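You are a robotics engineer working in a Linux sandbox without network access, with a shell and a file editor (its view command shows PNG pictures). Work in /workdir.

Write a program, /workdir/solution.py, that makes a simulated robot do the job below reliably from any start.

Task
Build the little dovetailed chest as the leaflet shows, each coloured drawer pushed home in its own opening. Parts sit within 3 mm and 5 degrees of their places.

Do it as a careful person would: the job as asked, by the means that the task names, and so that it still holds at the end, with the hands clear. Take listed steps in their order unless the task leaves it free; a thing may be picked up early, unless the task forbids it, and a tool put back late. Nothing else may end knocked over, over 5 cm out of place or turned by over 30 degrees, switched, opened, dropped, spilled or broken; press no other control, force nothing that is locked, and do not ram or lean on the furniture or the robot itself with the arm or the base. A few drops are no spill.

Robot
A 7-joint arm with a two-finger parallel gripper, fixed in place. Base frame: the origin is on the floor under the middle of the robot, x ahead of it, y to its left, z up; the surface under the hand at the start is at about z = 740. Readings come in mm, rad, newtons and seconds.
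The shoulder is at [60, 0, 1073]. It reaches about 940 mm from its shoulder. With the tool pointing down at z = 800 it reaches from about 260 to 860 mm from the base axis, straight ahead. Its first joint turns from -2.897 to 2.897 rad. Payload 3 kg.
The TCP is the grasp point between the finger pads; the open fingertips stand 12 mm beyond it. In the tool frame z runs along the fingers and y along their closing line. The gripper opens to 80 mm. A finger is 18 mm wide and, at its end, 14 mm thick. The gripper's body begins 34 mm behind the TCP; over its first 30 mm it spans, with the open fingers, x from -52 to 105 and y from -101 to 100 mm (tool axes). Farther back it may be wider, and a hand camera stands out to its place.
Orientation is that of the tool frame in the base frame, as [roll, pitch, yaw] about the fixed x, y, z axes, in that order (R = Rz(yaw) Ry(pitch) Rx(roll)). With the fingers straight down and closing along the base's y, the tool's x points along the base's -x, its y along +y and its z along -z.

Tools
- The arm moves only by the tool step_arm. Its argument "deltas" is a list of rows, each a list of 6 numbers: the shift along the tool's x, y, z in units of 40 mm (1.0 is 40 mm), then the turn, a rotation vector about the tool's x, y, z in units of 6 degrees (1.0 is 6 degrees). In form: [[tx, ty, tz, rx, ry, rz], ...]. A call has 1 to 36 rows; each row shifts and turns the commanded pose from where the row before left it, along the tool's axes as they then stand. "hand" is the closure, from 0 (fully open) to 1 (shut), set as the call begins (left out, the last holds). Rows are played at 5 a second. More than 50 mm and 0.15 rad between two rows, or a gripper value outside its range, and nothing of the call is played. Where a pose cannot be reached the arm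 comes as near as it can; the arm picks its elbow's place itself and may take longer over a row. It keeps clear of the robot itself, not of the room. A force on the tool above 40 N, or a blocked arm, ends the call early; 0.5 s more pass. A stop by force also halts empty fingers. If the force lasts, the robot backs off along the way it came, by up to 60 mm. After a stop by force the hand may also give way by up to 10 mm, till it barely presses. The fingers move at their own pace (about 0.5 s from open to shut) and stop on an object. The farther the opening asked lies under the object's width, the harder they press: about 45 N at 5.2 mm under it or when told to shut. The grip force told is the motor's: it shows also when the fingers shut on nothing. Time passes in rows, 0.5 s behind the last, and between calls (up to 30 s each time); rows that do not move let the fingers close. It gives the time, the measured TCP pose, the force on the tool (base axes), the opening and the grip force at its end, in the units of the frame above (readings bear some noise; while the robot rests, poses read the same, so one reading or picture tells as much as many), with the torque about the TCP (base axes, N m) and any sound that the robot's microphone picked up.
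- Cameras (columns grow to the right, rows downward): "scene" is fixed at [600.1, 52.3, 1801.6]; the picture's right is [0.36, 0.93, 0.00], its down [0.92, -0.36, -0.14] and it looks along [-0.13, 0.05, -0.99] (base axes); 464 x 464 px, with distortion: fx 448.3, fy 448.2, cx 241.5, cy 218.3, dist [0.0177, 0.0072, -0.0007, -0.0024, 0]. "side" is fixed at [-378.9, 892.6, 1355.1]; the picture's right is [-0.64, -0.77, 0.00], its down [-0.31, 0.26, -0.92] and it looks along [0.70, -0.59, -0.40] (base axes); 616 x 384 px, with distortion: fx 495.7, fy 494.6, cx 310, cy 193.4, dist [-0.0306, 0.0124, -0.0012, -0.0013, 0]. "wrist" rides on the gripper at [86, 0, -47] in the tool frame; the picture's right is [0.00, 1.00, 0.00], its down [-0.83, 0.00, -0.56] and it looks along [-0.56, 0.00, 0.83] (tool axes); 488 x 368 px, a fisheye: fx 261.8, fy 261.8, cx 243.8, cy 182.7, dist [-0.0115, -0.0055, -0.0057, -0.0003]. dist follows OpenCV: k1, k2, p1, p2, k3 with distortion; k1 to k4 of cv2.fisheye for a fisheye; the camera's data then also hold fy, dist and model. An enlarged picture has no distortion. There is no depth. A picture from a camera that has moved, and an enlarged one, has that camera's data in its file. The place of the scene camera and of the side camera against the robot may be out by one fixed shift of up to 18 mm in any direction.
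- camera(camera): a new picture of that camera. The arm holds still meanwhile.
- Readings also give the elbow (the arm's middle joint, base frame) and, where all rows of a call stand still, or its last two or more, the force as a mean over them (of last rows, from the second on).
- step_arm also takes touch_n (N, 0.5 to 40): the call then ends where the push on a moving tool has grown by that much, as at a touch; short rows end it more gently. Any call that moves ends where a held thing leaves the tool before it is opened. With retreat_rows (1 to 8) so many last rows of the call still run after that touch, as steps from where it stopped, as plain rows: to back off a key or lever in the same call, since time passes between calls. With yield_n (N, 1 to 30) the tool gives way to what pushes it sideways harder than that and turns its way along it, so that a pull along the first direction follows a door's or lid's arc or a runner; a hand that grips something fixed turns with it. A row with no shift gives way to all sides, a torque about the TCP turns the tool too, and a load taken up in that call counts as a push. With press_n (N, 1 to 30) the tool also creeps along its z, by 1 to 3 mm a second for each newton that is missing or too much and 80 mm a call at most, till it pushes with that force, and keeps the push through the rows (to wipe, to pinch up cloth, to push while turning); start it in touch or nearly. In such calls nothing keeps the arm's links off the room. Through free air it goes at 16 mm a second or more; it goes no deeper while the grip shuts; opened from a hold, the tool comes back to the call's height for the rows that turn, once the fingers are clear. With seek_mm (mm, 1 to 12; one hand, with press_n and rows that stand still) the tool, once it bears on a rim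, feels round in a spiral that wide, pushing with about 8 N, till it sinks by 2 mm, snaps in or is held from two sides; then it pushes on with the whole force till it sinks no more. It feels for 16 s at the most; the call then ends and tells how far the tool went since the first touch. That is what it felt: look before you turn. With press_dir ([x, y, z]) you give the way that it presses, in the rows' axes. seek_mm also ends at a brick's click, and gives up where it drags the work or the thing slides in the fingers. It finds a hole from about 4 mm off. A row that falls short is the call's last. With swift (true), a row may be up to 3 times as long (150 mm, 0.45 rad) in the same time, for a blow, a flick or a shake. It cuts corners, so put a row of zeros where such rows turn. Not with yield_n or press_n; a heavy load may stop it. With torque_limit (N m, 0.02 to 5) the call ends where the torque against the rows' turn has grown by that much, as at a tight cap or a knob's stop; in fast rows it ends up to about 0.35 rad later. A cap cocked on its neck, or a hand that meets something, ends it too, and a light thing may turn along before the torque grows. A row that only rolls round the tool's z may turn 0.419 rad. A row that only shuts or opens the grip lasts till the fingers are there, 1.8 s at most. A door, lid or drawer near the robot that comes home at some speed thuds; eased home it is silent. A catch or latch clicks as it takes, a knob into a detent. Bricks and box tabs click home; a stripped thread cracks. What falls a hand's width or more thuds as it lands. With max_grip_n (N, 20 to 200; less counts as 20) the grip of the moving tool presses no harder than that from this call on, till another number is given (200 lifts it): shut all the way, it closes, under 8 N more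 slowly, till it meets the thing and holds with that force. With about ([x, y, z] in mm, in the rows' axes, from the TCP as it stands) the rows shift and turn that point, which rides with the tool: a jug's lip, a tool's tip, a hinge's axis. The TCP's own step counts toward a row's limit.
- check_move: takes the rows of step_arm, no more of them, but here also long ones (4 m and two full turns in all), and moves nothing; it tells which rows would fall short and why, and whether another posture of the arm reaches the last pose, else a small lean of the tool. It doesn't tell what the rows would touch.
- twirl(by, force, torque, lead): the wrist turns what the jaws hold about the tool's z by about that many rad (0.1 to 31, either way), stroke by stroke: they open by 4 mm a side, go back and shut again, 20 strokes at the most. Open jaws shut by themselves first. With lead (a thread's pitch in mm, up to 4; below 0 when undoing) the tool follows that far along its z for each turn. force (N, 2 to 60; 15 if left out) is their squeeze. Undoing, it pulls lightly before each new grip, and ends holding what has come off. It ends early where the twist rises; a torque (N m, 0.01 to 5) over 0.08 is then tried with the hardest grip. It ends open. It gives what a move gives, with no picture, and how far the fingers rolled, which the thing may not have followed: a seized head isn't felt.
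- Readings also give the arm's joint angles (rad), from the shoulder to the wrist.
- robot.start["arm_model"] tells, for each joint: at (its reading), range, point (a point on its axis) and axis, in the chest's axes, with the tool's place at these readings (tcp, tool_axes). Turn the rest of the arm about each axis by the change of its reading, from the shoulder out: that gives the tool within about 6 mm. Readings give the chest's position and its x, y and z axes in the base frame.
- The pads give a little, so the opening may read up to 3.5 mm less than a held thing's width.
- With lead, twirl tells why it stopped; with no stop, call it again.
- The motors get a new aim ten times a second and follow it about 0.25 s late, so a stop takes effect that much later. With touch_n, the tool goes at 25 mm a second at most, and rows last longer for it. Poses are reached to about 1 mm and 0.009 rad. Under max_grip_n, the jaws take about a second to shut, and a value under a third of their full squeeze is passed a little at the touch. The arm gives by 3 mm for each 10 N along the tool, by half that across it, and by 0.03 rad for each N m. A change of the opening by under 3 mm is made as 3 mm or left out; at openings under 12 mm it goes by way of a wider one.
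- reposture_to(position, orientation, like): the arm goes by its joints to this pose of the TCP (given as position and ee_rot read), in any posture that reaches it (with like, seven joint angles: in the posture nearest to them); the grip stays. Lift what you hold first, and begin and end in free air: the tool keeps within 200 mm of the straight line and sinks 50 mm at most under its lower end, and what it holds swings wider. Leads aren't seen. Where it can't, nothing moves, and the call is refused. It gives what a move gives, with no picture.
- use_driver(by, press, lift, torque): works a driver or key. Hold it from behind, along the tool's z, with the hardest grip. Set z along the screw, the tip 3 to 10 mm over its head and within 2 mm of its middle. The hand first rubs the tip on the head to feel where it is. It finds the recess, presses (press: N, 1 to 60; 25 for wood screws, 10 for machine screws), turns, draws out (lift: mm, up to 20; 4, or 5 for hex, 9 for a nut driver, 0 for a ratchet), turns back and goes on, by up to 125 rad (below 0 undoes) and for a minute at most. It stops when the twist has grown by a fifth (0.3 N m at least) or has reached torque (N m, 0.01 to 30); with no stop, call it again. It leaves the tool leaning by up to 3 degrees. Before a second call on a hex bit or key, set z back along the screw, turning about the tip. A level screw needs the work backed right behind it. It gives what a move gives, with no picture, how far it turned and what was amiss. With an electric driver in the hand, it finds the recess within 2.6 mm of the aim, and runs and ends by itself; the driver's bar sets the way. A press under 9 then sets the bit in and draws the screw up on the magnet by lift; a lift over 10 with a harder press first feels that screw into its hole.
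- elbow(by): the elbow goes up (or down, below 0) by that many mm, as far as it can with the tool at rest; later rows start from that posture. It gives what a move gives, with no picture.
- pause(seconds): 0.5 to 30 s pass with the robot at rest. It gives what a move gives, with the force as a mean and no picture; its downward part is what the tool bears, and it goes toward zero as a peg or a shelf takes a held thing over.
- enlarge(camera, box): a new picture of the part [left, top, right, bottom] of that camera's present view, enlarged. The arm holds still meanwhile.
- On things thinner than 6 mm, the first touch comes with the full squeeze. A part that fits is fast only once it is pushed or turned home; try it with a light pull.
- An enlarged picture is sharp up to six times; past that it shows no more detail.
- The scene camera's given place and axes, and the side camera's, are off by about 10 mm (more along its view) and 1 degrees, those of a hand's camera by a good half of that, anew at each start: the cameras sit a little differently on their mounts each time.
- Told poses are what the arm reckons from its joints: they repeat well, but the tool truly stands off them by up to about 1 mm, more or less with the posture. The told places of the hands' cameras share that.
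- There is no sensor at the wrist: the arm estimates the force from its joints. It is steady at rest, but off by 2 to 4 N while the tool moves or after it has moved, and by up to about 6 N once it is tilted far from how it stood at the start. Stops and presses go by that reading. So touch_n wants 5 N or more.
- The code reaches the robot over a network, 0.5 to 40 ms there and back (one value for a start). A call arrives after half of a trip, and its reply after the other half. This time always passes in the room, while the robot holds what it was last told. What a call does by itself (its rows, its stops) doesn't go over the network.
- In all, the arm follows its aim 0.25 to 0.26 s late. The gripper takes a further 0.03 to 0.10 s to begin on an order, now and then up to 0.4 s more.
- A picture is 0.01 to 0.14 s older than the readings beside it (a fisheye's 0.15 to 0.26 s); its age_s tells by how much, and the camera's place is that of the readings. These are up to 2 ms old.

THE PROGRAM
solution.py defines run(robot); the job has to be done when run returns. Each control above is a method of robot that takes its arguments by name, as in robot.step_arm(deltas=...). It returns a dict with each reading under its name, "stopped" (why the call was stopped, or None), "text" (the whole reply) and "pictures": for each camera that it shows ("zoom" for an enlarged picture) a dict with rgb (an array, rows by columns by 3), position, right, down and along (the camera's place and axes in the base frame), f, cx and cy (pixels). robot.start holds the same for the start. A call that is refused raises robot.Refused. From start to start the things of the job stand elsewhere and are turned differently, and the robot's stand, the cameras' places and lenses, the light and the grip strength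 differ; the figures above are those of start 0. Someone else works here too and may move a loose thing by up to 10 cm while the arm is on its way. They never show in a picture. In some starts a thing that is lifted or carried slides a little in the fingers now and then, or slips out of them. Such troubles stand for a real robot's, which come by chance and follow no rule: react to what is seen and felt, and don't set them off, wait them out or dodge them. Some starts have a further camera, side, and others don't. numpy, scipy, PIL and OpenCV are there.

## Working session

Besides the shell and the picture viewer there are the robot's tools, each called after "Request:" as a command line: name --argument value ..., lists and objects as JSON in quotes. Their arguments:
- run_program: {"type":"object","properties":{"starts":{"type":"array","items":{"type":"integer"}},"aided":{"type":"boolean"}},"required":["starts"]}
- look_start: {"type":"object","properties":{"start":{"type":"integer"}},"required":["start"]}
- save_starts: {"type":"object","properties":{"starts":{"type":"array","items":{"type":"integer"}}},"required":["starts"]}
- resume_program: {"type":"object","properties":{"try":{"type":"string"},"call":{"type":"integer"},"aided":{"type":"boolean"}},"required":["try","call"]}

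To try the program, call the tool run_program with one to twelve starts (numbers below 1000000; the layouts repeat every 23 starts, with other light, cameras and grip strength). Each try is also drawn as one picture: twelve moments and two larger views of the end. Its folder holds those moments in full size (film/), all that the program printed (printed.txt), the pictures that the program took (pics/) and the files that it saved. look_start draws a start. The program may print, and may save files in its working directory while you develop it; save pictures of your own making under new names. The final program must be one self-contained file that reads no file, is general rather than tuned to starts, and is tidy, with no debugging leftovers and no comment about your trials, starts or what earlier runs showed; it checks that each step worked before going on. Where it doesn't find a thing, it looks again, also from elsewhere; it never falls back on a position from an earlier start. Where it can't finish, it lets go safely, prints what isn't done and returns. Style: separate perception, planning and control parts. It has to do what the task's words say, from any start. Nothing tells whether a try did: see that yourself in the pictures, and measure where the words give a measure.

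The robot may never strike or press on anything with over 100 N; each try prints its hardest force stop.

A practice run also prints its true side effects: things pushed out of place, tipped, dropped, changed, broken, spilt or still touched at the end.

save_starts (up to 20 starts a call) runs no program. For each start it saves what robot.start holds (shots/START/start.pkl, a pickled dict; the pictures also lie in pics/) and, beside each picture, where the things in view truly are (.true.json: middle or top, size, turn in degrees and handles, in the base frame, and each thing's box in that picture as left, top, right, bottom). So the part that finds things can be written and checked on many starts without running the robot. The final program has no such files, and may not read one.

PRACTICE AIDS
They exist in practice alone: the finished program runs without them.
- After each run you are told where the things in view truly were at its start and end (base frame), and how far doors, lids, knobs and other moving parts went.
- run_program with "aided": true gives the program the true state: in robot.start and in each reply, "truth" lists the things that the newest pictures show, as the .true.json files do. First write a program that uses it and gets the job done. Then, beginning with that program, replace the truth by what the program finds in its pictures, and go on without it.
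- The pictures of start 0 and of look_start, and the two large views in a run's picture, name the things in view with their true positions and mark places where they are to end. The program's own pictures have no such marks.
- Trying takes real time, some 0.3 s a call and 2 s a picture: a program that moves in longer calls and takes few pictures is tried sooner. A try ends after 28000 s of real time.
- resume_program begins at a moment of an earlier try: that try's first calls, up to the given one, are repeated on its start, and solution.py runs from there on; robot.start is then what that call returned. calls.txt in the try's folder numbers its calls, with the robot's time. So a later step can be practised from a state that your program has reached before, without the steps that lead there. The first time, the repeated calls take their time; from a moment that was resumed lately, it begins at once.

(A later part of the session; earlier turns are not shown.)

```bash
cd /workdir && cat src/p_job.py
```

```text
# ======================================================================================
# The job
# ======================================================================================

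NEAR = 2.5
PROBE = 3.0
PUSH_PROBE = 7.0
# Where, across its way, a part is tried in turn at the mouth of its joint.
HOPS = ((0, 0), (0, 0), (0.7, 0), (-0.7, 0), (0, 0.7), (0, -0.7), (0, 0))
# How far from its place (mm), and how much askew (degrees), a part may seem and count as home.
HOME, ASKEW = 1.5, 3.0
PATIENCE = 10


class Handler:
    """Picks parts up and sets them down."""

    def __init__(self, mover, eye, scout, world):
        self.mover, self.eye, self.scout, self.world = mover, eye, scout, world
        self.arm, self.planner = mover.arm, mover.planner
        self.grasp = self.stance = None

    def held_grasp(self):
        """The grasp as it is now, with any slide in the fingers."""
        return replace(self.grasp, tool=inv(self.world.load.pose))

    def grip(self, body, grasp, view):
        """Close the fingers on the body from the place of the view; gives its pose in them."""
        arm, tool = self.arm, view.told(body.pose @ grasp.tool)
        arm.reach([backed(tool, 24)], step=24)
        if grasp.tight:
            arm.line_up(backed(tool, 14), np.array([[0, -40, 12.0], [0, 40, 12.0]]), tool[:3, :3].T * [[1], [5], [1]])
        arm.reach([tool], step=6, touch_n=10)
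        arm.clasp()
        log("grip", body.name, arm.gap, arm.force)  #dev
        self.grasp, self.stance = grasp, on_bench(body.shape, body.pose)
        if not max(grasp.width - 5.5, 1.5) < arm.gap < grasp.width + 1.5:
            self.let_go()
            raise Trouble(f"the fingers missed the {body.name}")
        # Closing lines the part up with the pads, but does not move it along them.
        return untwist(twist(inv(arm.pose) @ tool) * [1, 0, 1, 0, 1, 0]) @ inv(grasp.tool)

    def let_go(self, body=None):
        """Open the fingers and leave; along the body, where they open too little to be sure not to brush it."""
        arm = self.arm
        arm.fingers(self.grasp.opening)
        if self.grasp.tight and body is not None:
            up = upright_axis(body.pose)
            arm.nudge(max(0.0, ((extent(body) - arm.pose[:3, 3]) @ up).max() + 20) * up, step=6)
        arm.glide([backed(arm.pose)], step=15, rest=2)

    def pick(self, body, grasp, views):
        world = self.world
        self.planner.shunned.add(grasp)
        self.arm.fingers(grasp.opening)
        self.mover.travel(backed(body.pose @ grasp.tool))
        view, others, before = self.eye.look(extent(body)), world.others(body), body.pose
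        fit_edges([*views, view], [body], others)
        share = support(body, [view], others)
        log("hover", body.name, share, gap_between(before, body.pose))  #dev
        show("hover " + body.name, [view], [body])  #dev
        if share < CHANCE:
            world.set_loose(body, before)
            raise Trouble(f"the {body.name} does not look as it did")
        if grasp.low:
            world.set_loose(body, settled(body.shape, body.pose))
        world.set_held(body, self.grip(body, grasp, view))
        self.planner.shunned.clear()
        self.arm.reach([lifted(self.arm.pose, 30)], step=10)

    def set_down(self, pose):
        """Stand the held part on the bench at this pose."""
        arm, body = self.arm, self.world.load
        self.mover.travel(lifted(pose @ inv(body.pose), STANDOFF))
        view = self.eye.look(moved(arm.pose @ body.pose, body.shape.corners))
        share = follow_load([view], self.eye, self.world, may_slide=True)
        log("set down", share, six(body.parent.local))  #dev
        show("setdown", [view], [body])  #dev
        tool = pose @ inv(body.pose)
        arm.reach([lifted(tool, STANDOFF)], step=10)
        if arm.glide([lifted(tool, 5)], step=10, touch_n=12):
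            arm.relearn_aim()
            arm.glide([lifted(tool, -1.5)], step=2, rest=1, touch_n=12)
        log("landed", arm.force, six(inv(tool) @ arm.pose))  #dev
        if arm.pose[2, 3] > tool[2, 3] + 6:
            self.world.add_snag(pose)
            raise Trouble(f"the {body.name} met something before it was down")
        # If the arm still pressed, it would spring as the fingers open and might upset the part.
        arm.glide([arm.pose], rest=1)
        self.world.set_loose(body, arm.pose @ body.pose)
        self.let_go(body)

    def shove(self, body):
        """Push a part that cannot be gripped where it lies, so that it has to be looked for anew."""
        arm, stroke = self.arm, self.planner.shove_for(body)
        log("shove", body.name, stroke and [six(pose) for pose in stroke])  #dev
        if stroke:
            start, end = stroke
            arm.fingers(0)
            self.mover.travel(lifted(start, 40))
            arm.reach([start], step=6, touch_n=10)
            arm.glide([end], step=6, touch_n=12)
            arm.glide([lifted(blend(arm.pose, start, 0.1), height) for height in (0, 60)], step=15)
            arm.fingers(80)
        self.world.forget(body, arm.pose if stroke else body.pose)

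    def find(self, body):
        views = self.scout.locate(body)
        if not views:
            raise Trouble(f"the {body.name} is not where it was")
        return views

    def fetch(self, body):
        """Pick the part up so that it can be fitted, first turning it over or freeing it if need be.

        Gives False, with empty fingers, if the part proves to be in its joint already.
        """
        world, planner = self.world, self.planner
        for _ in range(7):
            views = self.find(body)
            local = in_joint(body.name, inv(world["base"].pose) @ body.pose, -2)
            if local is not None:
                world.set_seated(body)
                body.local = local
                return False
            world.set_loose(body, settled(body.shape, body.pose) if tilt_of(body.pose) > 45 else body.pose)
            if grasp := planner.grasp_for(body, self.arm.joints):
                log("grasp", body.name, grasp.cost, grasp.tool[:3, 3], tilt_of(grasp.tool))  #dev
                self.pick(body, grasp, views)
                return True
            if staging := planner.staging_for(body):
                part, (grasp, pose) = body, staging
            elif clearing := planner.clearing_for(body):
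                part, grasp, pose = clearing
                views = self.find(part)
            else:
                break
            log("stage", part.name, grasp.width, grasp.tool[:3, 3], tilt_of(part.pose @ grasp.tool), six(pose))  #dev
            self.pick(part, grasp, views)
            self.set_down(pose)
        planner.shunned.clear()
        self.shove(body)
        raise Trouble(f"the {body.name} cannot be gripped")

    def put_away(self):
        """Draw the held part out of its joint, if it is there, and set it down on the bench."""
        arm, body, base = self.arm, self.world.load, self.world["base"].pose
        joint, seat = JOINTS[body.shape], PARTS[body.name][1]
        local = in_joint(body.name, inv(base) @ arm.pose @ body.pose, STANDOFF)
        if local is not None:
            distance = joint.depth + STANDOFF - joint.distance_out(local, seat)
            arm.nudge(-distance * base[:3, :3] @ joint.way, step=4.0)
        arm.glide([lifted(arm.pose, 20)], step=10, rest=2)
        grasp = self.held_grasp()
        for stance in [self.stance] if grasp.weak else [stance for stance, _, _ in stages_of(body.name)]:
            if has_room(stance, grasp, (), 6.0):
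                if parking := self.planner.parking_for(body, [grasp], stance, [base[:3, 3]]):
                    return self.set_down(parking[1])
        self.release_here()

    def release_here(self):
        """The last resort: lower what is held till it bears on something, and let go of it."""
        arm, body = self.arm, self.world.load
        arm.glide([lifted(arm.pose, TABLE + 12 - arm.pose[2, 3])], step=5, touch_n=8)
        if body:
            self.world.forget(body, arm.pose @ body.pose)
        self.let_go()

    def empty_hand(self):
        """After a trouble: end with the fingers open and clear of everything."""
        arm, world = self.arm, self.world
        with suppress(Trouble):
            arm.glide([], rest=2)
        if world.load and not arm.has_dropped:
            self.put_away()
            return
        if world.load:
            world.forget(world.load, arm.pose @ world.load.pose)
        if arm.held_width and not arm.has_dropped:
            self.let_go()
        else:
            arm.held_width = 0.0
            arm.glide([backed(arm.pose, 30)], step=15)
        self.mover.rise(200)
        arm.fingers(80)


class Fitter:
    """Puts parts into the chest, and moves the chest to where there is room for that."""

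    def __init__(self, handler):
        self.handler, self.arm, self.mover, self.planner = handler, handler.arm, handler.mover, handler.planner
        self.eye, self.scout, self.world = handler.eye, handler.scout, handler.world

    # ---------------------------------------------------------------- watching

    def watch_chest(self, close_up=None, pushes=(), may_slide=False):
        """Look at the chest and the held part from where the hand is, and correct their poses."""
        world, load = self.world, self.world.load
        points = [extent(part) for part in world.chest]
        points += [moved(self.arm.pose @ load.pose, load.shape.corners)] if load else []
        views = [self.eye.look(np.vstack(points), 8)]
        if close_up is not None:
            views.append(self.eye.look(close_up, 12))
            views[1].tool = views[0].tool
        if load:
            follow_load(views, self.eye, world, may_slide)
        held = support(load, views, world.others()) if load else 0  #dev
        share = follow_chest(views, self.eye, world, pushes)
        log("watch", share, held, six(world["base"].pose)[[0, 1, 2, 5]], six(load.parent.local) if load else "")  #dev
        show("watch", views, world.chest + ([load] if load else []))  #dev
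        if share < 0.42:
            raise Trouble("the chest does not look as it should")
        for part in world.chest[1:]:
            if part.name not in DRAWERS:
                part.prior = blend(PARTS[part.name][1], part.local, 0.6)
        return views

    def aim(self, pushes=(), may_slide=False):
        """Look at the held part and at the mouth of its joint."""
        body, base = self.world.load, self.world["base"]
        joint, seat = JOINTS[body.shape], PARTS[body.name][1]
        mouth = moved(base.pose @ joint.out(joint.depth), seat[:3, 3] + joint.tips)
        corners = moved(self.arm.pose @ body.pose, body.shape.corners)
        return self.watch_chest(np.vstack([mouth, corners]), pushes, may_slide)[0]

    def pushed_poses(self, body, distance):
        """Where the chest may be after a push on this part's place by up to this distance."""
        x = PARTS[body.name][1][0, 3]
        return [self.world["base"].pose @ about((x, -46, 0), shift(0, part * distance) @ rz(part * turn))
                for part in (0.5, 1.0) for turn in {0.0, distance * x / 70}]

    def tool_for(self, view, out, aside=(0, 0, 0)):
        """The tool pose that holds the part `out` mm from home, and so far aside."""
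        body = self.world.load
        place = frame(aside) @ JOINTS[body.shape].out(out) @ seat_of(body.name, self.world)
        return view.told(self.world["base"].pose @ place @ inv(body.pose))

    def still_out(self, view):
        """How far each of the held part's leading tips is from home."""
        body = self.world.load
        joint, seat = JOINTS[body.shape], PARTS[body.name][1]
        tips = seat[:3, 3] + joint.tips
        return (tips - moved(inv(self.world["base"].pose) @ view.pose_of(body) @ inv(seat), tips)) @ joint.way

    # ---------------------------------------------------------------- inserting

    def approach(self):
        """Carry the held part to just before its joint."""
        world, body = self.world, self.world.load
        joint, seat = JOINTS[body.shape], PARTS[body.name][1]
        self.mover.travel(world["base"].pose @ joint.out(joint.depth + STANDOFF) @ seat @ inv(body.pose))
        view = self.aim(may_slide=True)
        self.check_grasp()
        self.arm.reach([self.tool_for(view, joint.depth + STANDOFF)], step=10)
        self.arm.reach([self.tool_for(view, joint.depth + 2 * NEAR)], step=10, touch_n=12)

    def check_grasp(self):
        """Make sure that a part that has slid in the fingers can still be fitted as it is held."""
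        world, handler = self.world, self.handler
        grasp = handler.held_grasp()
        if max(gap_between(grasp.tool, handler.grasp.tool)) > 3:
            log("slid", six(inv(handler.grasp.tool) @ grasp.tool))  #dev
            if not self.planner.can_insert(world.load.name, grasp, world["base"].pose, world.others(*world.chest)):
                raise Trouble(f"the {world.load.name} has slid in the fingers")
            handler.grasp = grasp

    def enter(self):
        """Bring the held part's leading edge into its joint."""
        arm, body = self.arm, self.world.load
        joint, seat = JOINTS[body.shape], PARTS[body.name][1]
        probe = PROBE if joint.way == DOWN else PUSH_PROBE
        for hop in HOPS:
            view = self.aim(may_slide=True)
            self.check_grasp()
            axes = self.world["base"].pose[:3, :3]
            way, tips = axes @ joint.way, moved(body.pose @ inv(seat), seat[:3, 3] + joint.tips)
            goal = self.tool_for(view, joint.depth + NEAR, (*hop, 0) if joint.way == DOWN else (hop[0], 0, hop[1]))
            arm.line_up(goal, tips, (axes / np.where(joint.way, 1.0, 0.3)).T)
            start, aim = arm.pose, arm.aim
            arm.nudge((NEAR + probe) * way, step=1.5, rest=2)
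            short = NEAR + probe - (arm.pose - start)[:3, 3] @ way
            log("probe", hop, short, ((moved(arm.pose, tips) - moved(goal, tips)) @ axes).ravel(), arm.force @ axes)  #dev
            # Feeling round would turn the long back panel in the fingers.
            if joint.way == DOWN and short > 1.4 and body.shape is not BACK:
                arm.glide([], rest=3, press_n=8, seek_mm=2.5, press_dir=(way @ arm.pose[:3, :3]).tolist())
            view = self.aim(self.pushed_poses(body, probe) if joint.way == INWARD else ())
            log("entered", joint.depth - self.still_out(view))  #dev
            if self.still_out(view).max() < joint.depth - probe / 2:
                return view
            arm.glide([frame(-NEAR * way) @ aim], step=4.0)
        raise Trouble(f"the {body.name} does not go in")

    def slide_home(self, view):
        """Move the entered part on as far as the hand can take it, and let go of it."""
        arm, world, body = self.arm, self.world, self.world.load
        joint, pressed = JOINTS[body.shape], False
        short = release_gap(body.name, self.handler.grasp) or 0.0
        for _ in range(8):
            left = self.still_out(view).mean() - short
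            log("slide", left, arm.force)  #dev
            if left < (2.5 if pressed else 0.3):
                world.set_seated(body)
                body.local = joint.out(short) @ body.local
                self.handler.let_go()
                return
            pressed = left < 40
            stroke = left + 1.2 if pressed else 35
            # The joint guides the part, so the view may only correct its way a little.
            straight = frame(stroke * world["base"].pose[:3, :3] @ joint.way) @ arm.pose
            goal = self.tool_for(view, short + left - stroke)
            excess = max(np.divide(gap_between(straight, goal), (1.2, 0.8)))
            arrived = arm.glide([blend(straight, goal, 1 / max(excess, 1))], step=4.0, rest=2, touch_n=12)
            view = self.aim(may_slide=not arrived)
        raise Trouble(f"the {body.name} does not go home")

    def inspect(self, body, pushes=()):
        """Look at a part that sits in the chest; gives whether it is home."""
        world, joint, seat = self.world, JOINTS[body.shape], PARTS[body.name][1]
        along = abs(np.array(joint.way))
        body.expect(body.local, np.add(SEATED, np.r_[2.0 * along, 1.0 * (1 - along)]))
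        views = self.watch_chest(extent(body), pushes)
        log("inspect", body.name, six(inv(seat) @ body.local))  #dev
        gone = is_gone(body, views, world.chest)
        body.expect(body.local, SEATED)
        if gone:
            raise Trouble(f"the {body.name} is not in its place")
        return joint.distance_out(body.local, seat) < HOME and gap_between(seat, body.local)[1] < ASKEW

    def settle(self, body):
        """Make sure that a part that is in its joint is all the way home."""
        is_home = self.inspect(body)
        for _ in range(4):
            if is_home:
                return
            if body.shape is DRAWER:
                self.push_drawer(body)
            else:
                self.regrip(body)
            self.scout.face_chest()
            is_home = self.inspect(body, pushes=self.pushed_poses(body, 2.0))
        raise Trouble(f"the {body.name} is not home")

    def regrip(self, body):
        """Take hold of a part that leans or is not all the way in; set it straight and move it on."""
        grasp = self.planner.grasp_for(body, self.arm.joints)
        if grasp is None:
            raise Trouble(f"the {body.name} cannot be gripped")
        self.arm.fingers(grasp.opening)
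        self.mover.travel(backed(body.pose @ grasp.tool))
        self.world.set_held(body, self.handler.grip(body, grasp, self.watch_chest()[0]))
        view = self.aim()
        self.arm.glide([self.tool_for(view, self.still_out(view).max() + 0.5)], step=3.0, rest=2, touch_n=12)
        self.slide_home(self.aim(may_slide=True))

    def push_drawer(self, body):
        """Push a drawer in by its knob."""
        world, arm = self.world, self.arm
        base, seat = world["base"].pose, PARTS[body.name][1]
        tool = self.planner.push_for(body.name, base, world.others(*world.chest))
        if tool is None:
            raise Trouble(f"the {body.name} drawer cannot be reached")
        arm.fingers(0)
        self.mover.travel(base @ shift(0, body.local[1, 3] - seat[1, 3] - 10, 0) @ tool)
        arm.glide([base @ shift(0, 1.8, 0) @ tool], step=4.0, rest=1, touch_n=15)
        log("pushed", arm.force, six(inv(base @ tool) @ arm.pose))  #dev
        reached = inv(base) @ arm.pose
        body.local = shift(0, min(0.0, (reached - tool)[1, 3]), 0) @ seat
        arm.glide([base @ shift(0, -25, 0) @ reached, base @ shift(0, -45, 30) @ reached], step=20)
        arm.fingers(80)

    # ---------------------------------------------------------------- moving the chest

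    def handle_for(self, way):
        """A part of the chest, and the grasp of it that takes the chest along most of the way."""
        world, planner, obstacles = self.world, self.planner, self.world.others(*self.world.chest)
        handle = world["top"] if world["top"] in world.chest else world.chest[1]
        best, count = None, 0
        for grasp in grasps_of(handle.shape):
            if count < len(way) and grasp.cost <= 2 and planner.can_pick(handle, grasp, world.others(handle)):
                reached = planner.run_length([pose @ handle.local @ grasp.tool for pose in way], grasp.opening, obstacles)
                best, count = (grasp, reached) if reached > count else (best, count)
        if count < min(2, len(way)):
            raise Trouble("the chest cannot be moved")
        return handle, best, count

    def move_chest(self, way):
        """Slide the chest along the bench by a part that sits in it."""
        world, arm, base = self.world, self.arm, self.world["base"]
        while way:
            handle, grasp, count = self.handle_for(way)
            log("move chest", len(way), count)  #dev
            arm.fingers(grasp.opening)
            self.mover.travel(backed(handle.pose @ grasp.tool))
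            self.handler.grip(handle, grasp, self.watch_chest()[0])
            hold = inv(base.pose) @ arm.pose
            try:
                arm.glide([lifted(pose @ hold, 0.8) for pose in way[:count]], step=20, rest=2)
            finally:
                world.set_loose(base, on_bench(BASE, arm.pose @ inv(hold)))
            self.handler.let_go()
            self.watch_chest(pushes=[base.pose])
            way = way[count - 1:] if count < len(way) else []


class Builder:
    """Fits the parts in the leaflet's order, and starts a step afresh when it goes wrong."""

    def __init__(self, robot):
        self.arm, self.world = Arm(robot), World()
        self.planner = Planner(Kinematics(robot.start, self.world), self.world)
        self.eye = Eye(robot, self.arm)
        self.mover = Mover(self.arm, self.planner)
        self.scout = Scout(robot, self.mover, self.eye, self.world)
        self.handler = Handler(self.mover, self.eye, self.scout, self.world)
        self.fitter = Fitter(self.handler)
        self.done, self.sited = {"base"}, False

    def still_to_do(self):
        return [name for name in PARTS if name not in self.done]

    def next_parts(self):
        """The parts still to do; of the two sides, the one that is easier to fit comes first."""
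        world, todo = self.world, self.still_to_do()
        if len(world.chest) == 1:
            grasps = [self.planner.grasp_for(world[name], self.arm.joints) for name in todo[:2]]
            if grasps[0] is None or (grasps[1] is not None and grasps[1].cost < grasps[0].cost):
                todo[:2] = todo[1::-1]
        return sorted(todo, key=lambda name: world[name] not in world.chest)

    def make_room(self, todo):
        """Once the chest has a side to hold it by, move it to where the parts can be fitted."""
        if len(self.world.chest) > 1 and not (self.sited and self.planner.can_fit_here(todo[0])):
            way = self.planner.way_to_site(todo)
            log("site", way and six(way[-1]))  #dev
            self.fitter.move_chest(way)
            self.sited = way is not None

    def fit_next(self):
        world, fitter = self.world, self.fitter
        self.scout.find_missing()
        todo = self.next_parts()
        body = world[todo[0]]
        if body not in world.chest:
            self.make_room(todo)
            if body.name in ("shelf", "red"):
                self.scout.check_chest()
            if self.handler.fetch(body):
                fitter.approach()
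                fitter.slide_home(fitter.enter())
            else:
                self.scout.face_chest()
        else:
            self.scout.face_chest()
        fitter.settle(body)
        self.done.add(body.name)

    def review(self):
        """Look the chest over; what has left it or come out of it is to be done again."""
        self.scout.check_chest()
        self.done &= {part.name for part in self.world.chest}

    def build(self):
        troubles, shaken = Counter(), False
        if not self.world.bodies:
            self.scout.survey()
        while todo := self.still_to_do():
            checkpoint(self)  #dev
            try:
                if shaken:
                    self.handler.empty_hand()
                    self.review()
                shaken = False
                self.fit_next()
                if not self.still_to_do():
                    self.review()
            except Trouble as trouble:
                log("TROUBLE", trouble)  #dev
                shaken, troubles[todo[0]] = True, troubles[todo[0]] + 1
                if troubles[todo[0]] > PATIENCE:
                    raise

    def finish(self):
        """End with empty, open fingers, high over the bench."""
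        with suppress(Trouble):
            self.handler.empty_hand()
        with suppress(Trouble):
            if self.arm.held_width:
                self.handler.release_here()
        with suppress(Trouble):
            self.mover.rise(250)


def run(robot):
    builder = Builder(robot)
    try:
        builder.build()
        print("The chest is built and its drawers are home.")
    except Trouble as trouble:
        print(f"Gave up: {trouble}. Not done: {', '.join(builder.still_to_do()) or 'the last check'}.")
    builder.finish()
```

```bash
cd /workdir && sed -n 1,400p src/h_planning.py
```

```text
# ======================================================================================
# Planning: room, grasps and ways
# ======================================================================================

FAR = 40.0
STANDOFF = 25.0
BACKOFF = 45.0
# The cosine of the most that the fingers may lean from the plumb line.
STEEP = 0.45
# How much nearer to its limits than planned the arm may go.
SLACK = 0.07


def distance_between(first, first_pose, second, second_pose):
    """The gap between two volumes (never too large, FAR at the most)."""
    least = FAR
    if np.linalg.norm(first_pose[:3, 3] - second_pose[:3, 3]) < first.radius + second.radius + FAR:
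        relative = inv(second_pose) @ first_pose
        for one, other, pose in ((first, second, relative), (second, first, inv(relative))):
            points = moved(pose, one.wire)
            points = points[((points > other.low - least) & (points < other.high + least)).all(1)]
            if len(points):
                least = min(least, other.distance(points).min())
    return least


def room_for(volume, pose, obstacles):
    """The gap between a volume and the nearest obstacle."""
    return min([FAR] + [distance_between(volume, pose, body.shape, body.pose) for body in obstacles])


def is_over(points, board):
    return (abs(moved(inv(board.pose), points)[:, :2]) < board.shape.high[:2] - 3).all()


def hand_room(tool, gap, obstacles):
    hand = hand_volume(round(gap))
    return min(room_for(hand, tool, obstacles), lowest(hand, tool) - TABLE)


def is_free(tools, gap, obstacles, margin):
    return all(hand_room(tool, gap, obstacles) > margin for tool in tools)


def backed(tool, distance=BACKOFF):
    return tool @ shift(0, 0, -distance)


def lifted(tool, height):
    return shift(0, 0, height) @ tool


@dataclass(frozen=True, eq=False)
class Grasp:
    tool: np.ndarray      # in the part's frame
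    width: float
    cost: float
    low: bool = False     # whether the fingertips go almost down to the bench
    weak: bool = False    # whether it only serves to carry a flat part, not to stand it up

    @property
    def opening(self):
        return min(self.width + 14, 80)

    @property
    def tight(self):
        return self.width > 76


def _pinches(width, closing, points, leans):
    """Grasps at these points (with their costs) that close along an axis and lean about it."""
    axes = {"x": rz(90), "y": np.eye(4), "z": rx(90)}[closing]
    return [Grasp(shift(*point[:3]) @ axes @ tool_down(0, lean) @ rz(flip), width, point[3] + abs(lean) / 10)
            for point, lean, flip in itertools.product(points, leans, (0, 180))]


def _edge_grasps(shape, stance, width, holds, weak=False):
    """Grasps by the edges of the shape as it lies flat in this stance.

    Each hold gives the place along x, the lean, the fingertips' height over the underside, and the cost.
    """
    grasps, fingers = [], Volume(finger_solids(width))
    for (x, lean, clear, cost), flip in itertools.product(holds, (0, 180)):
        tool = shift(x) @ tool_down(0, lean) @ rz(flip)
        tool = lifted(tool, lowest(shape, stance) + clear - lowest(fingers, tool))
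        grasps.append(Grasp(inv(stance) @ tool, width, cost, low=clear > 0, weak=weak))
    return grasps


def _usable(shape, grasps, turns):
    """The grasps that keep the open hand off the part, in all its turns, the best first."""
    def is_clear(grasp):
        hand, need = hand_volume(round(grasp.opening) + 6 * grasp.tight), 1.0 if grasp.low else 1.8
        return all(distance_between(hand, backed(grasp.tool, d), shape, np.eye(4)) > need for d in (0, 15))

    kept = [grasp for grasp in grasps if is_clear(grasp)]
    kept = [replace(grasp, tool=turn @ grasp.tool) for grasp in kept for turn in turns]
    return sorted(kept, key=lambda grasp: grasp.cost)


@lru_cache(maxsize=None)
def grasps_of(shape):
    """The ways to hold the upright shape."""
    fan, turns = (0, 10, -10, 20, -20, 30, -30), shape.symmetries
    if shape is SIDE:
        points = [(0, 0, 26, 0), (0, 0, 32, 1.5), *((0, y, 28, 2) for y in (-20, 20)),
                  *((0, y, 28, 3) for y in (-35, 35))]
        grasps, turns = _pinches(12, "x", points, fan), [np.eye(4), rx(180)]
    elif shape is BACK:
        grasps = _pinches(6, "y", [(0, 0, 26, 0), (-25, 0, 26, 2), (25, 0, 26, 2)], fan)
    elif shape is DIVIDER:
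        points = [(0, -37, 12, 0), (0, -33, 12, 0.2), (0, -41, 11, 1.2)]
        grasps = [g for g in _pinches(6, "x", points, (37, 42, 50, 58)) if g.tool[1, 0] > 0]
        grasps += _pinches(6, "x", [(0, 0, 8, 0)], fan)
    elif shape is SHELF:
        grasps = _pinches(6, "x", [(0, 0, 8, 0), (0, -20, 8, 2)], fan[:5])
    elif shape is TOP:
        grasps = _pinches(14, "y", [(0, 0, 9.5, 0), (0, 0, 12, 0.5)], fan[:5])
    else:
        grasps = [replace(g, cost=abs(tilt_of(g.tool) - 18) / 10)
                  for g in _pinches(56, "x", [(0, -23, 11, 0)], (18, 24, 12, 6))]
        grasps += _pinches(56, "x", [(0, 0, 8, 1)], fan[:5]) + _pinches(4, "y", [(0, 46, 11, 3)], fan)
    return _usable(shape, grasps, turns)


@lru_cache(maxsize=None)
def spare_grasps_of(shape):
    """Further grasps, that only serve to turn over or to shift a part that has fallen."""
    def all_round(width, closing, points):
        grasps = _pinches(width, closing, [(*point, 0) for point in points], range(-165, 181, 15))
        return [replace(grasp, cost=3.0) for grasp in grasps]

    def along_edge(spots):
        leans = (45, -45, 37, -37, 30, -30, 15, -15, 0)
        return [(x, lean, clear, cost + clear) for x, cost in spots for lean in leans for clear in (1.0, 2.5)]

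    def at_pins(holds):
        return [(end * x, end * lean, clear, 1.0 + rank / 2)
                for rank, (x, lean, clear) in enumerate(holds) for end in (-1, 1)]

    if shape is SIDE:
        grasps = all_round(12, "x", [(0, y, z) for y in (-32, 0, 32) for z in (-29, 0, 29) if y or z])
        # The pins are widest at the inner face, so with that face down the fingers must reach below it.
        grasps += _edge_grasps(shape, ry(90), 62, at_pins([(55, -45, 1), (57, -37, 1), (56, -30, 1), (51, 0, 1),
                                                           (50.5, 30, 1), (54.5, -45, 2.5), (51, 0, 2.5)]))
        grasps += _edge_grasps(shape, ry(-90), 62, at_pins([(57.5, -45, -12), (57, -37, -12), (55.5, -30, -12),
                                                            (52, 0, -6), (52, 0, -3)]))
        grasps += _edge_grasps(shape, ry(-90), 62, at_pins([(50.2, 30, 1), (51, 37, 1), (50.2, 22, 1)]), weak=True)
    elif shape is BACK:
        grasps = all_round(6, "y", [(48, 0, 0), (48, 0, 25), (25, 0, 26), (57, 0, 0), (57, 0, 32)])
        # The fingers open too little to leave it standing free.
        grasps += _edge_grasps(shape, rx(90), 79.6, along_edge([(45, 0), (25, 0.5), (0, 1)]), weak=True)
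    elif shape is DIVIDER:
        grasps = all_round(6, "x", [(0, 28, 0), (0, 28, 8), (0, 28, -8), (0, 0, 8), (0, 0, -8)])
        grasps += _edge_grasps(shape, rz(90) @ ry(90), 41.2, along_edge([(-22, 0), (0, 0.5), (22, 0)]))
    elif shape is SHELF:
        grasps = all_round(6, "x", [(0, 0, 8), (0, 28, 8)])
        grasps += all_round(6, "z", [(x, y, -18.3) for x, y in ((50, 0), (50, 28), (50, -28))])
    elif shape is TOP:
        grasps = all_round(14, "y", [(0, 0, 13), (18, 0, 13)]) + all_round(56, "x", [(0, 0, 13)])
        grasps += all_round(12, "z", [(x, y, -11.5) for x, y in ((50, 0), (50, 32), (50, -32))])
    else:
        grasps = all_round(56, "x", [(0, y, z) for y in (-22, 7, 36) for z in (-6, 0, 6)])
        grasps += all_round(36, "z", [(x, y, 0) for x in (-22, 22) for y in (-26, 7, 40)])
        grasps += all_round(4, "x", [(x, 9, 11) for x in (-26, 26)])
    return _usable(shape, grasps, shape.symmetries)


@dataclass(frozen=True)
class Joint:
    """How a part goes into the chest: along `way` (in the base's frame) by `depth`.

    `tips` are the ends of its leading edge, from the middle of the seated part.
    """
    way: tuple
    depth: float
    tips: tuple

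    def out(self, distance):
        """The shift that takes a seated part this far back out."""
        return frame(-distance * np.array(self.way, float))

    def distance_out(self, pose, seat):
        return (seat - pose)[:3, 3] @ self.way


DOWN, INWARD = (0, 0, -1), (0, 1, 0)
JOINTS = {
    SIDE: Joint(DOWN, 11.7, ((0, -22, -51.7), (0, 22, -51.7))),
    BACK: Joint(DOWN, 80.0, ((-62, 0, -39.8), (62, 0, -39.8))),
    DIVIDER: Joint(DOWN, 4.6, ((0, -35, -20.6), (0, 35, -20.6))),
    SHELF: Joint(INWARD, 81.8, ((-62, 40.9, -18.3), (62, 40.9, -18.3))),
    TOP: Joint(DOWN, 11.7, ((-66, 0, -17.5), (66, 0, -17.5))),
    DRAWER: Joint(INWARD, 82.0, ((-28, 48, -18), (28, 48, 18))),
}
# The parts to the left and to the right between which a part goes.
NEIGHBOURS = {
    "back": ("left side", "right side"), "shelf": ("left side", "right side"),
    "top": ("left side", "right side"), "red": ("left side", "divider"),
    "yellow": ("divider", "right side"), "blue": ("left side", "shelf"), "green": ("shelf", "right side"),
}
# Poses, in the base's frame, that let a firm grasp get at a part that has lain flat:
# the side lies over the base's rim, the back leans on the narrow end of a side.
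PROPS = {
    SIDE: [rz(turn) @ shift(-out, 0, 19) @ rz(end) @ ry(-90)
           for turn, out in ((0, 42), (180, 42), (90, 24), (270, 24)) for end in (0, 180)],
    BACK: [rz(turn) @ shift(x, 65.6, 48.7) @ rz(-90) @ ry(-70) @ rx(90) @ twin
           for turn in (0, 180) for x in (-66, 66) for twin in BACK.symmetries],
}
STAGING_COST = 2.5
RESITING_COST = 6.0


def seat_of(name, world):
    """A part's place in the base's frame, allowing for the play of its neighbours."""
    shape, seat = PARTS[name]
    if name not in NEIGHBOURS:
        return seat
    joint = JOINTS[shape]
    mouths = moved(joint.out(joint.depth), seat[:3, 3] + joint.tips)
    left, right = (moved(world[other].local @ inv(PARTS[other][1]), mouth) - mouth
                   for other, mouth in zip(NEIGHBOURS[name], mouths))
    x, y, _ = (left + right) / 2
    if joint.way == INWARD:
        return shift(x) @ seat
    turn = np.degrees((right - left)[1] / (mouths[1] - mouths[0])[0])
    return shift(x, y) @ about(seat[:3, 3], rz(turn)) @ seat


def parts_before(name):
    """The chest as it stands, at the origin, when this part is due."""
    names = list(PARTS)[:max(3, list(PARTS).index(name))]
    return [Body(other, *PARTS[other]) for other in names if other != name]


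def clears_chest(name, tool, gap, margin):
    hand = hand_volume(round(gap))
    return room_for(hand, tool, parts_before(name)) > margin and lowest(hand, tool) > BASE.low[2] + 5


@lru_cache(maxsize=None)
def release_gap(name, grasp):
    """How far from home the part is let go to keep the hand off the chest; None if that fails."""
    shape, seat = PARTS[name]
    joint, tool = JOINTS[shape], seat @ grasp.tool
    if tool[2, 2] > -STEEP or (joint.way == INWARD and tool[1, 0] > 0):
        return None
    for short in np.arange(20, 55, 2.0) if shape is DRAWER else [0.0]:
        tools = [joint.out(d) @ tool for d in np.linspace(short, joint.depth, 4)]
        tools += [backed(tools[0], d) for d in (20, BACKOFF)]
        if all(clears_chest(name, t, grasp.opening, 3.5 if short else 2.0) for t in tools):
            return short
    return None


@lru_cache(maxsize=None)
def fitting_grasps(name):
    """The grasps with which the part can be put into the chest."""
    return [grasp for grasp in grasps_of(PARTS[name][0]) if release_gap(name, grasp) is not None]


@lru_cache(maxsize=None)
def pushes_of(name):
    """Tool poses, in the base's frame, with the shut fingers on the knob of a drawer that is home."""
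    knob = frame(moved(PARTS[name][1], (0, -48, -2)))
    tools = [knob @ tool_down(90, lean) @ shift(9, 0, -12) for lean in (20, 15, 24, 28, 33)]
    tools += [knob @ tool_down(90, lean) @ shift(9, 0, -12) @ rz(180) for lean in (34, 42)]
    return [tool for tool in tools if clears_chest(name, tool, 0, 2.5)]


def picking_poses(tool):
    return [tool, lifted(tool, 30), backed(tool, 20), backed(tool)]


def effort(grasp, *poses):
    """A grasp's cost, with that of the lean it takes to hold the part at these poses."""
    return grasp.cost + max(tilt_of(pose @ grasp.tool) for pose in poses) / 10


def has_room(pose, grasp, obstacles, spare=0.0):
    """Whether the hand can come to a part at this pose, and leave with it."""
    tool, margin = pose @ grasp.tool, 2.5 + spare / 2
    poses = picking_poses(lifted(tool, (margin - 0.5) * grasp.low))
    return tool[2, 2] < -STEEP and is_free(poses, grasp.opening, obstacles, margin)


@lru_cache(maxsize=None)
def stages_of(name):
    """The part's stances, first those from which it is fitted with the fewest changes of grasp.

    With each come the grasps that can set the part down so, and those that lead on from there.
    """
    shape, stages = PARTS[name][0], []
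    grasps = [grasp for grasp in grasps_of(shape) + spare_grasps_of(shape) if not grasp.weak]
    rests = [on_bench(shape, stance @ turn) for stance in shape.stances for turn in shape.symmetries]
    left = [(rest, [g for g in grasps if has_room(rest, g, (), 6.0)]) for rest in rests]
    useful = set(fitting_grasps(name))
    while level := [(rest, allowed) for rest, allowed in left if useful.intersection(allowed)]:
        stages += [(rest, set(allowed), [g for g in allowed if g in useful]) for rest, allowed in level]
        left = [(rest, allowed) for rest, allowed in left if not useful.intersection(allowed)]
        useful = useful.union(*(allowed for _, allowed in level))
    return stages


def handiest_twin(body):
    """Of the body's poses that look the same, the one that is nearest to being fitted."""
    ups = np.array([rest[2, :3] for rest, _, _ in stages_of(body.name)])
    return min((body.pose @ turn for turn in body.shape.symmetries),
               key=lambda pose: np.argmax((ups @ pose[2, :3]).round(3)))


def in_joint(name, pose, reach):
    """The twin of a pose (in the base's frame) that has the part's leading edge in its joint, or None.

    The edge may be out of the joint by up to `reach`.
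    """
    shape, seat = PARTS[name]
    joint = JOINTS[shape]
    edge = seat[:3, 3] + np.mean(joint.tips, axis=0)
    for twin in (pose @ turn for turn in shape.symmetries):
        miss = edge - moved(twin @ inv(seat), edge)
        out, aside = miss @ joint.way, np.linalg.norm(np.cross(miss, joint.way))
        if -3 < out < joint.depth + reach and aside < 6 and gap_between(seat, twin)[1] < 15:
            return twin
    return None


class Planner:
    """Chooses grasps, the chest's place, places to look from, and ways through the air."""

    def __init__(self, kinematics, world):
        self.arm, self.world = kinematics, world
        self.shunned = set()    # grasps that have failed since a part was last picked up
        self.random = np.random.default_rng(0)

    def reaches(self, poses, spare=0.0):
        """Whether the arm can go through these poses in one posture."""
        joints = self.arm.posture(poses[0])
        for pose in poses[1:]:
            if joints is None or self.arm.margin(joints) <= spare:
                return False
            joints = self.arm.follow(joints, pose)
        return joints is not None and self.arm.margin(joints) > spare and self.arm.posture(poses[-1]) is not None

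    def run_length(self, tools, gap, obstacles):
        """Through how many of these poses the hand can go in one stroke."""
        joints = self.arm.posture(tools[0])
        for count, tool in enumerate(tools):
            joints = None if joints is None else self.arm.follow(joints, tool)
            if joints is None or self.arm.margin(joints) <= 0 or hand_room(tool, gap, obstacles) < 6:
                return count
        return len(tools)

    def can_pick(self, body, grasp, obstacles, spare=0.0):
        return ((spare > 0 or grasp not in self.shunned) and has_room(body.pose, grasp, obstacles, spare)
                and self.reaches(picking_poses(body.pose @ grasp.tool), spare / 100))

    def picks_of(self, body, obstacles):
        """The grasps that can pick the body up and lead on from there, the plain ones first."""
        useful = set().union(*(allowed for _, allowed, _ in stages_of(body.name)))
        return (grasp for grasp in grasps_of(body.shape) + spare_grasps_of(body.shape)
                if (grasp.weak or grasp in useful) and self.can_pick(body, grasp, obstacles))

    def can_insert(self, name, grasp, base, obstacles, spare=0.0):
        shape, seat = PARTS[name]
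        joint, short = JOINTS[shape], release_gap(name, grasp)
        if short is None:
            return False
        parts = [base @ joint.out(d) @ seat for d in np.linspace(joint.depth + STANDOFF, short, 3)]
        poses = [part @ grasp.tool for part in parts]
        poses.append(backed(poses[-1]))
        return (all(room_for(shape, part, obstacles) > 3 + spare for part in parts)
                and is_free(poses, grasp.opening, obstacles, 4 + spare) and self.reaches(poses, spare / 100))

    def push_for(self, name, base, obstacles, spare=0.0):
        """A pose from `pushes_of` with which the arm can push the drawer in, or None."""
        for tool in pushes_of(name):
            poses = [base @ shift(0, -d, 0) @ tool for d in (0, 35, 70)]
            poses.append(lifted(poses[-1], 30))
            if is_free(poses, 0, obstacles, 4 + spare) and self.reaches(poses, spare / 100):
                return tool
        return None

    def grasp_for(self, body, joints):
        """The best grasp that serves both to pick the body up and to put it in its place."""
        world, found = self.world, []
        base, obstacles = world["base"].pose, world.others(body, *world.chest)
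        for grasp in grasps_of(body.shape):
            if found and grasp.cost > found[0][1].cost + 0.3:
                break
            if self.can_pick(body, grasp, world.others(body)) and self.can_insert(body.name, grasp, base, obstacles):
                tools = body.pose @ grasp.tool, base @ PARTS[body.name][1] @ grasp.tool
                rolls = [joints, *(self.arm.posture(tool) for tool in tools)]
                found.append((abs(np.diff([r[6] for r in rolls if r is not None])).sum(), grasp))
        return min(found, key=lambda entry: entry[0])[1] if found else None

    def sliding_way(self, site):
        """Poses through which the chest can slide and turn to `site`, or None."""
```

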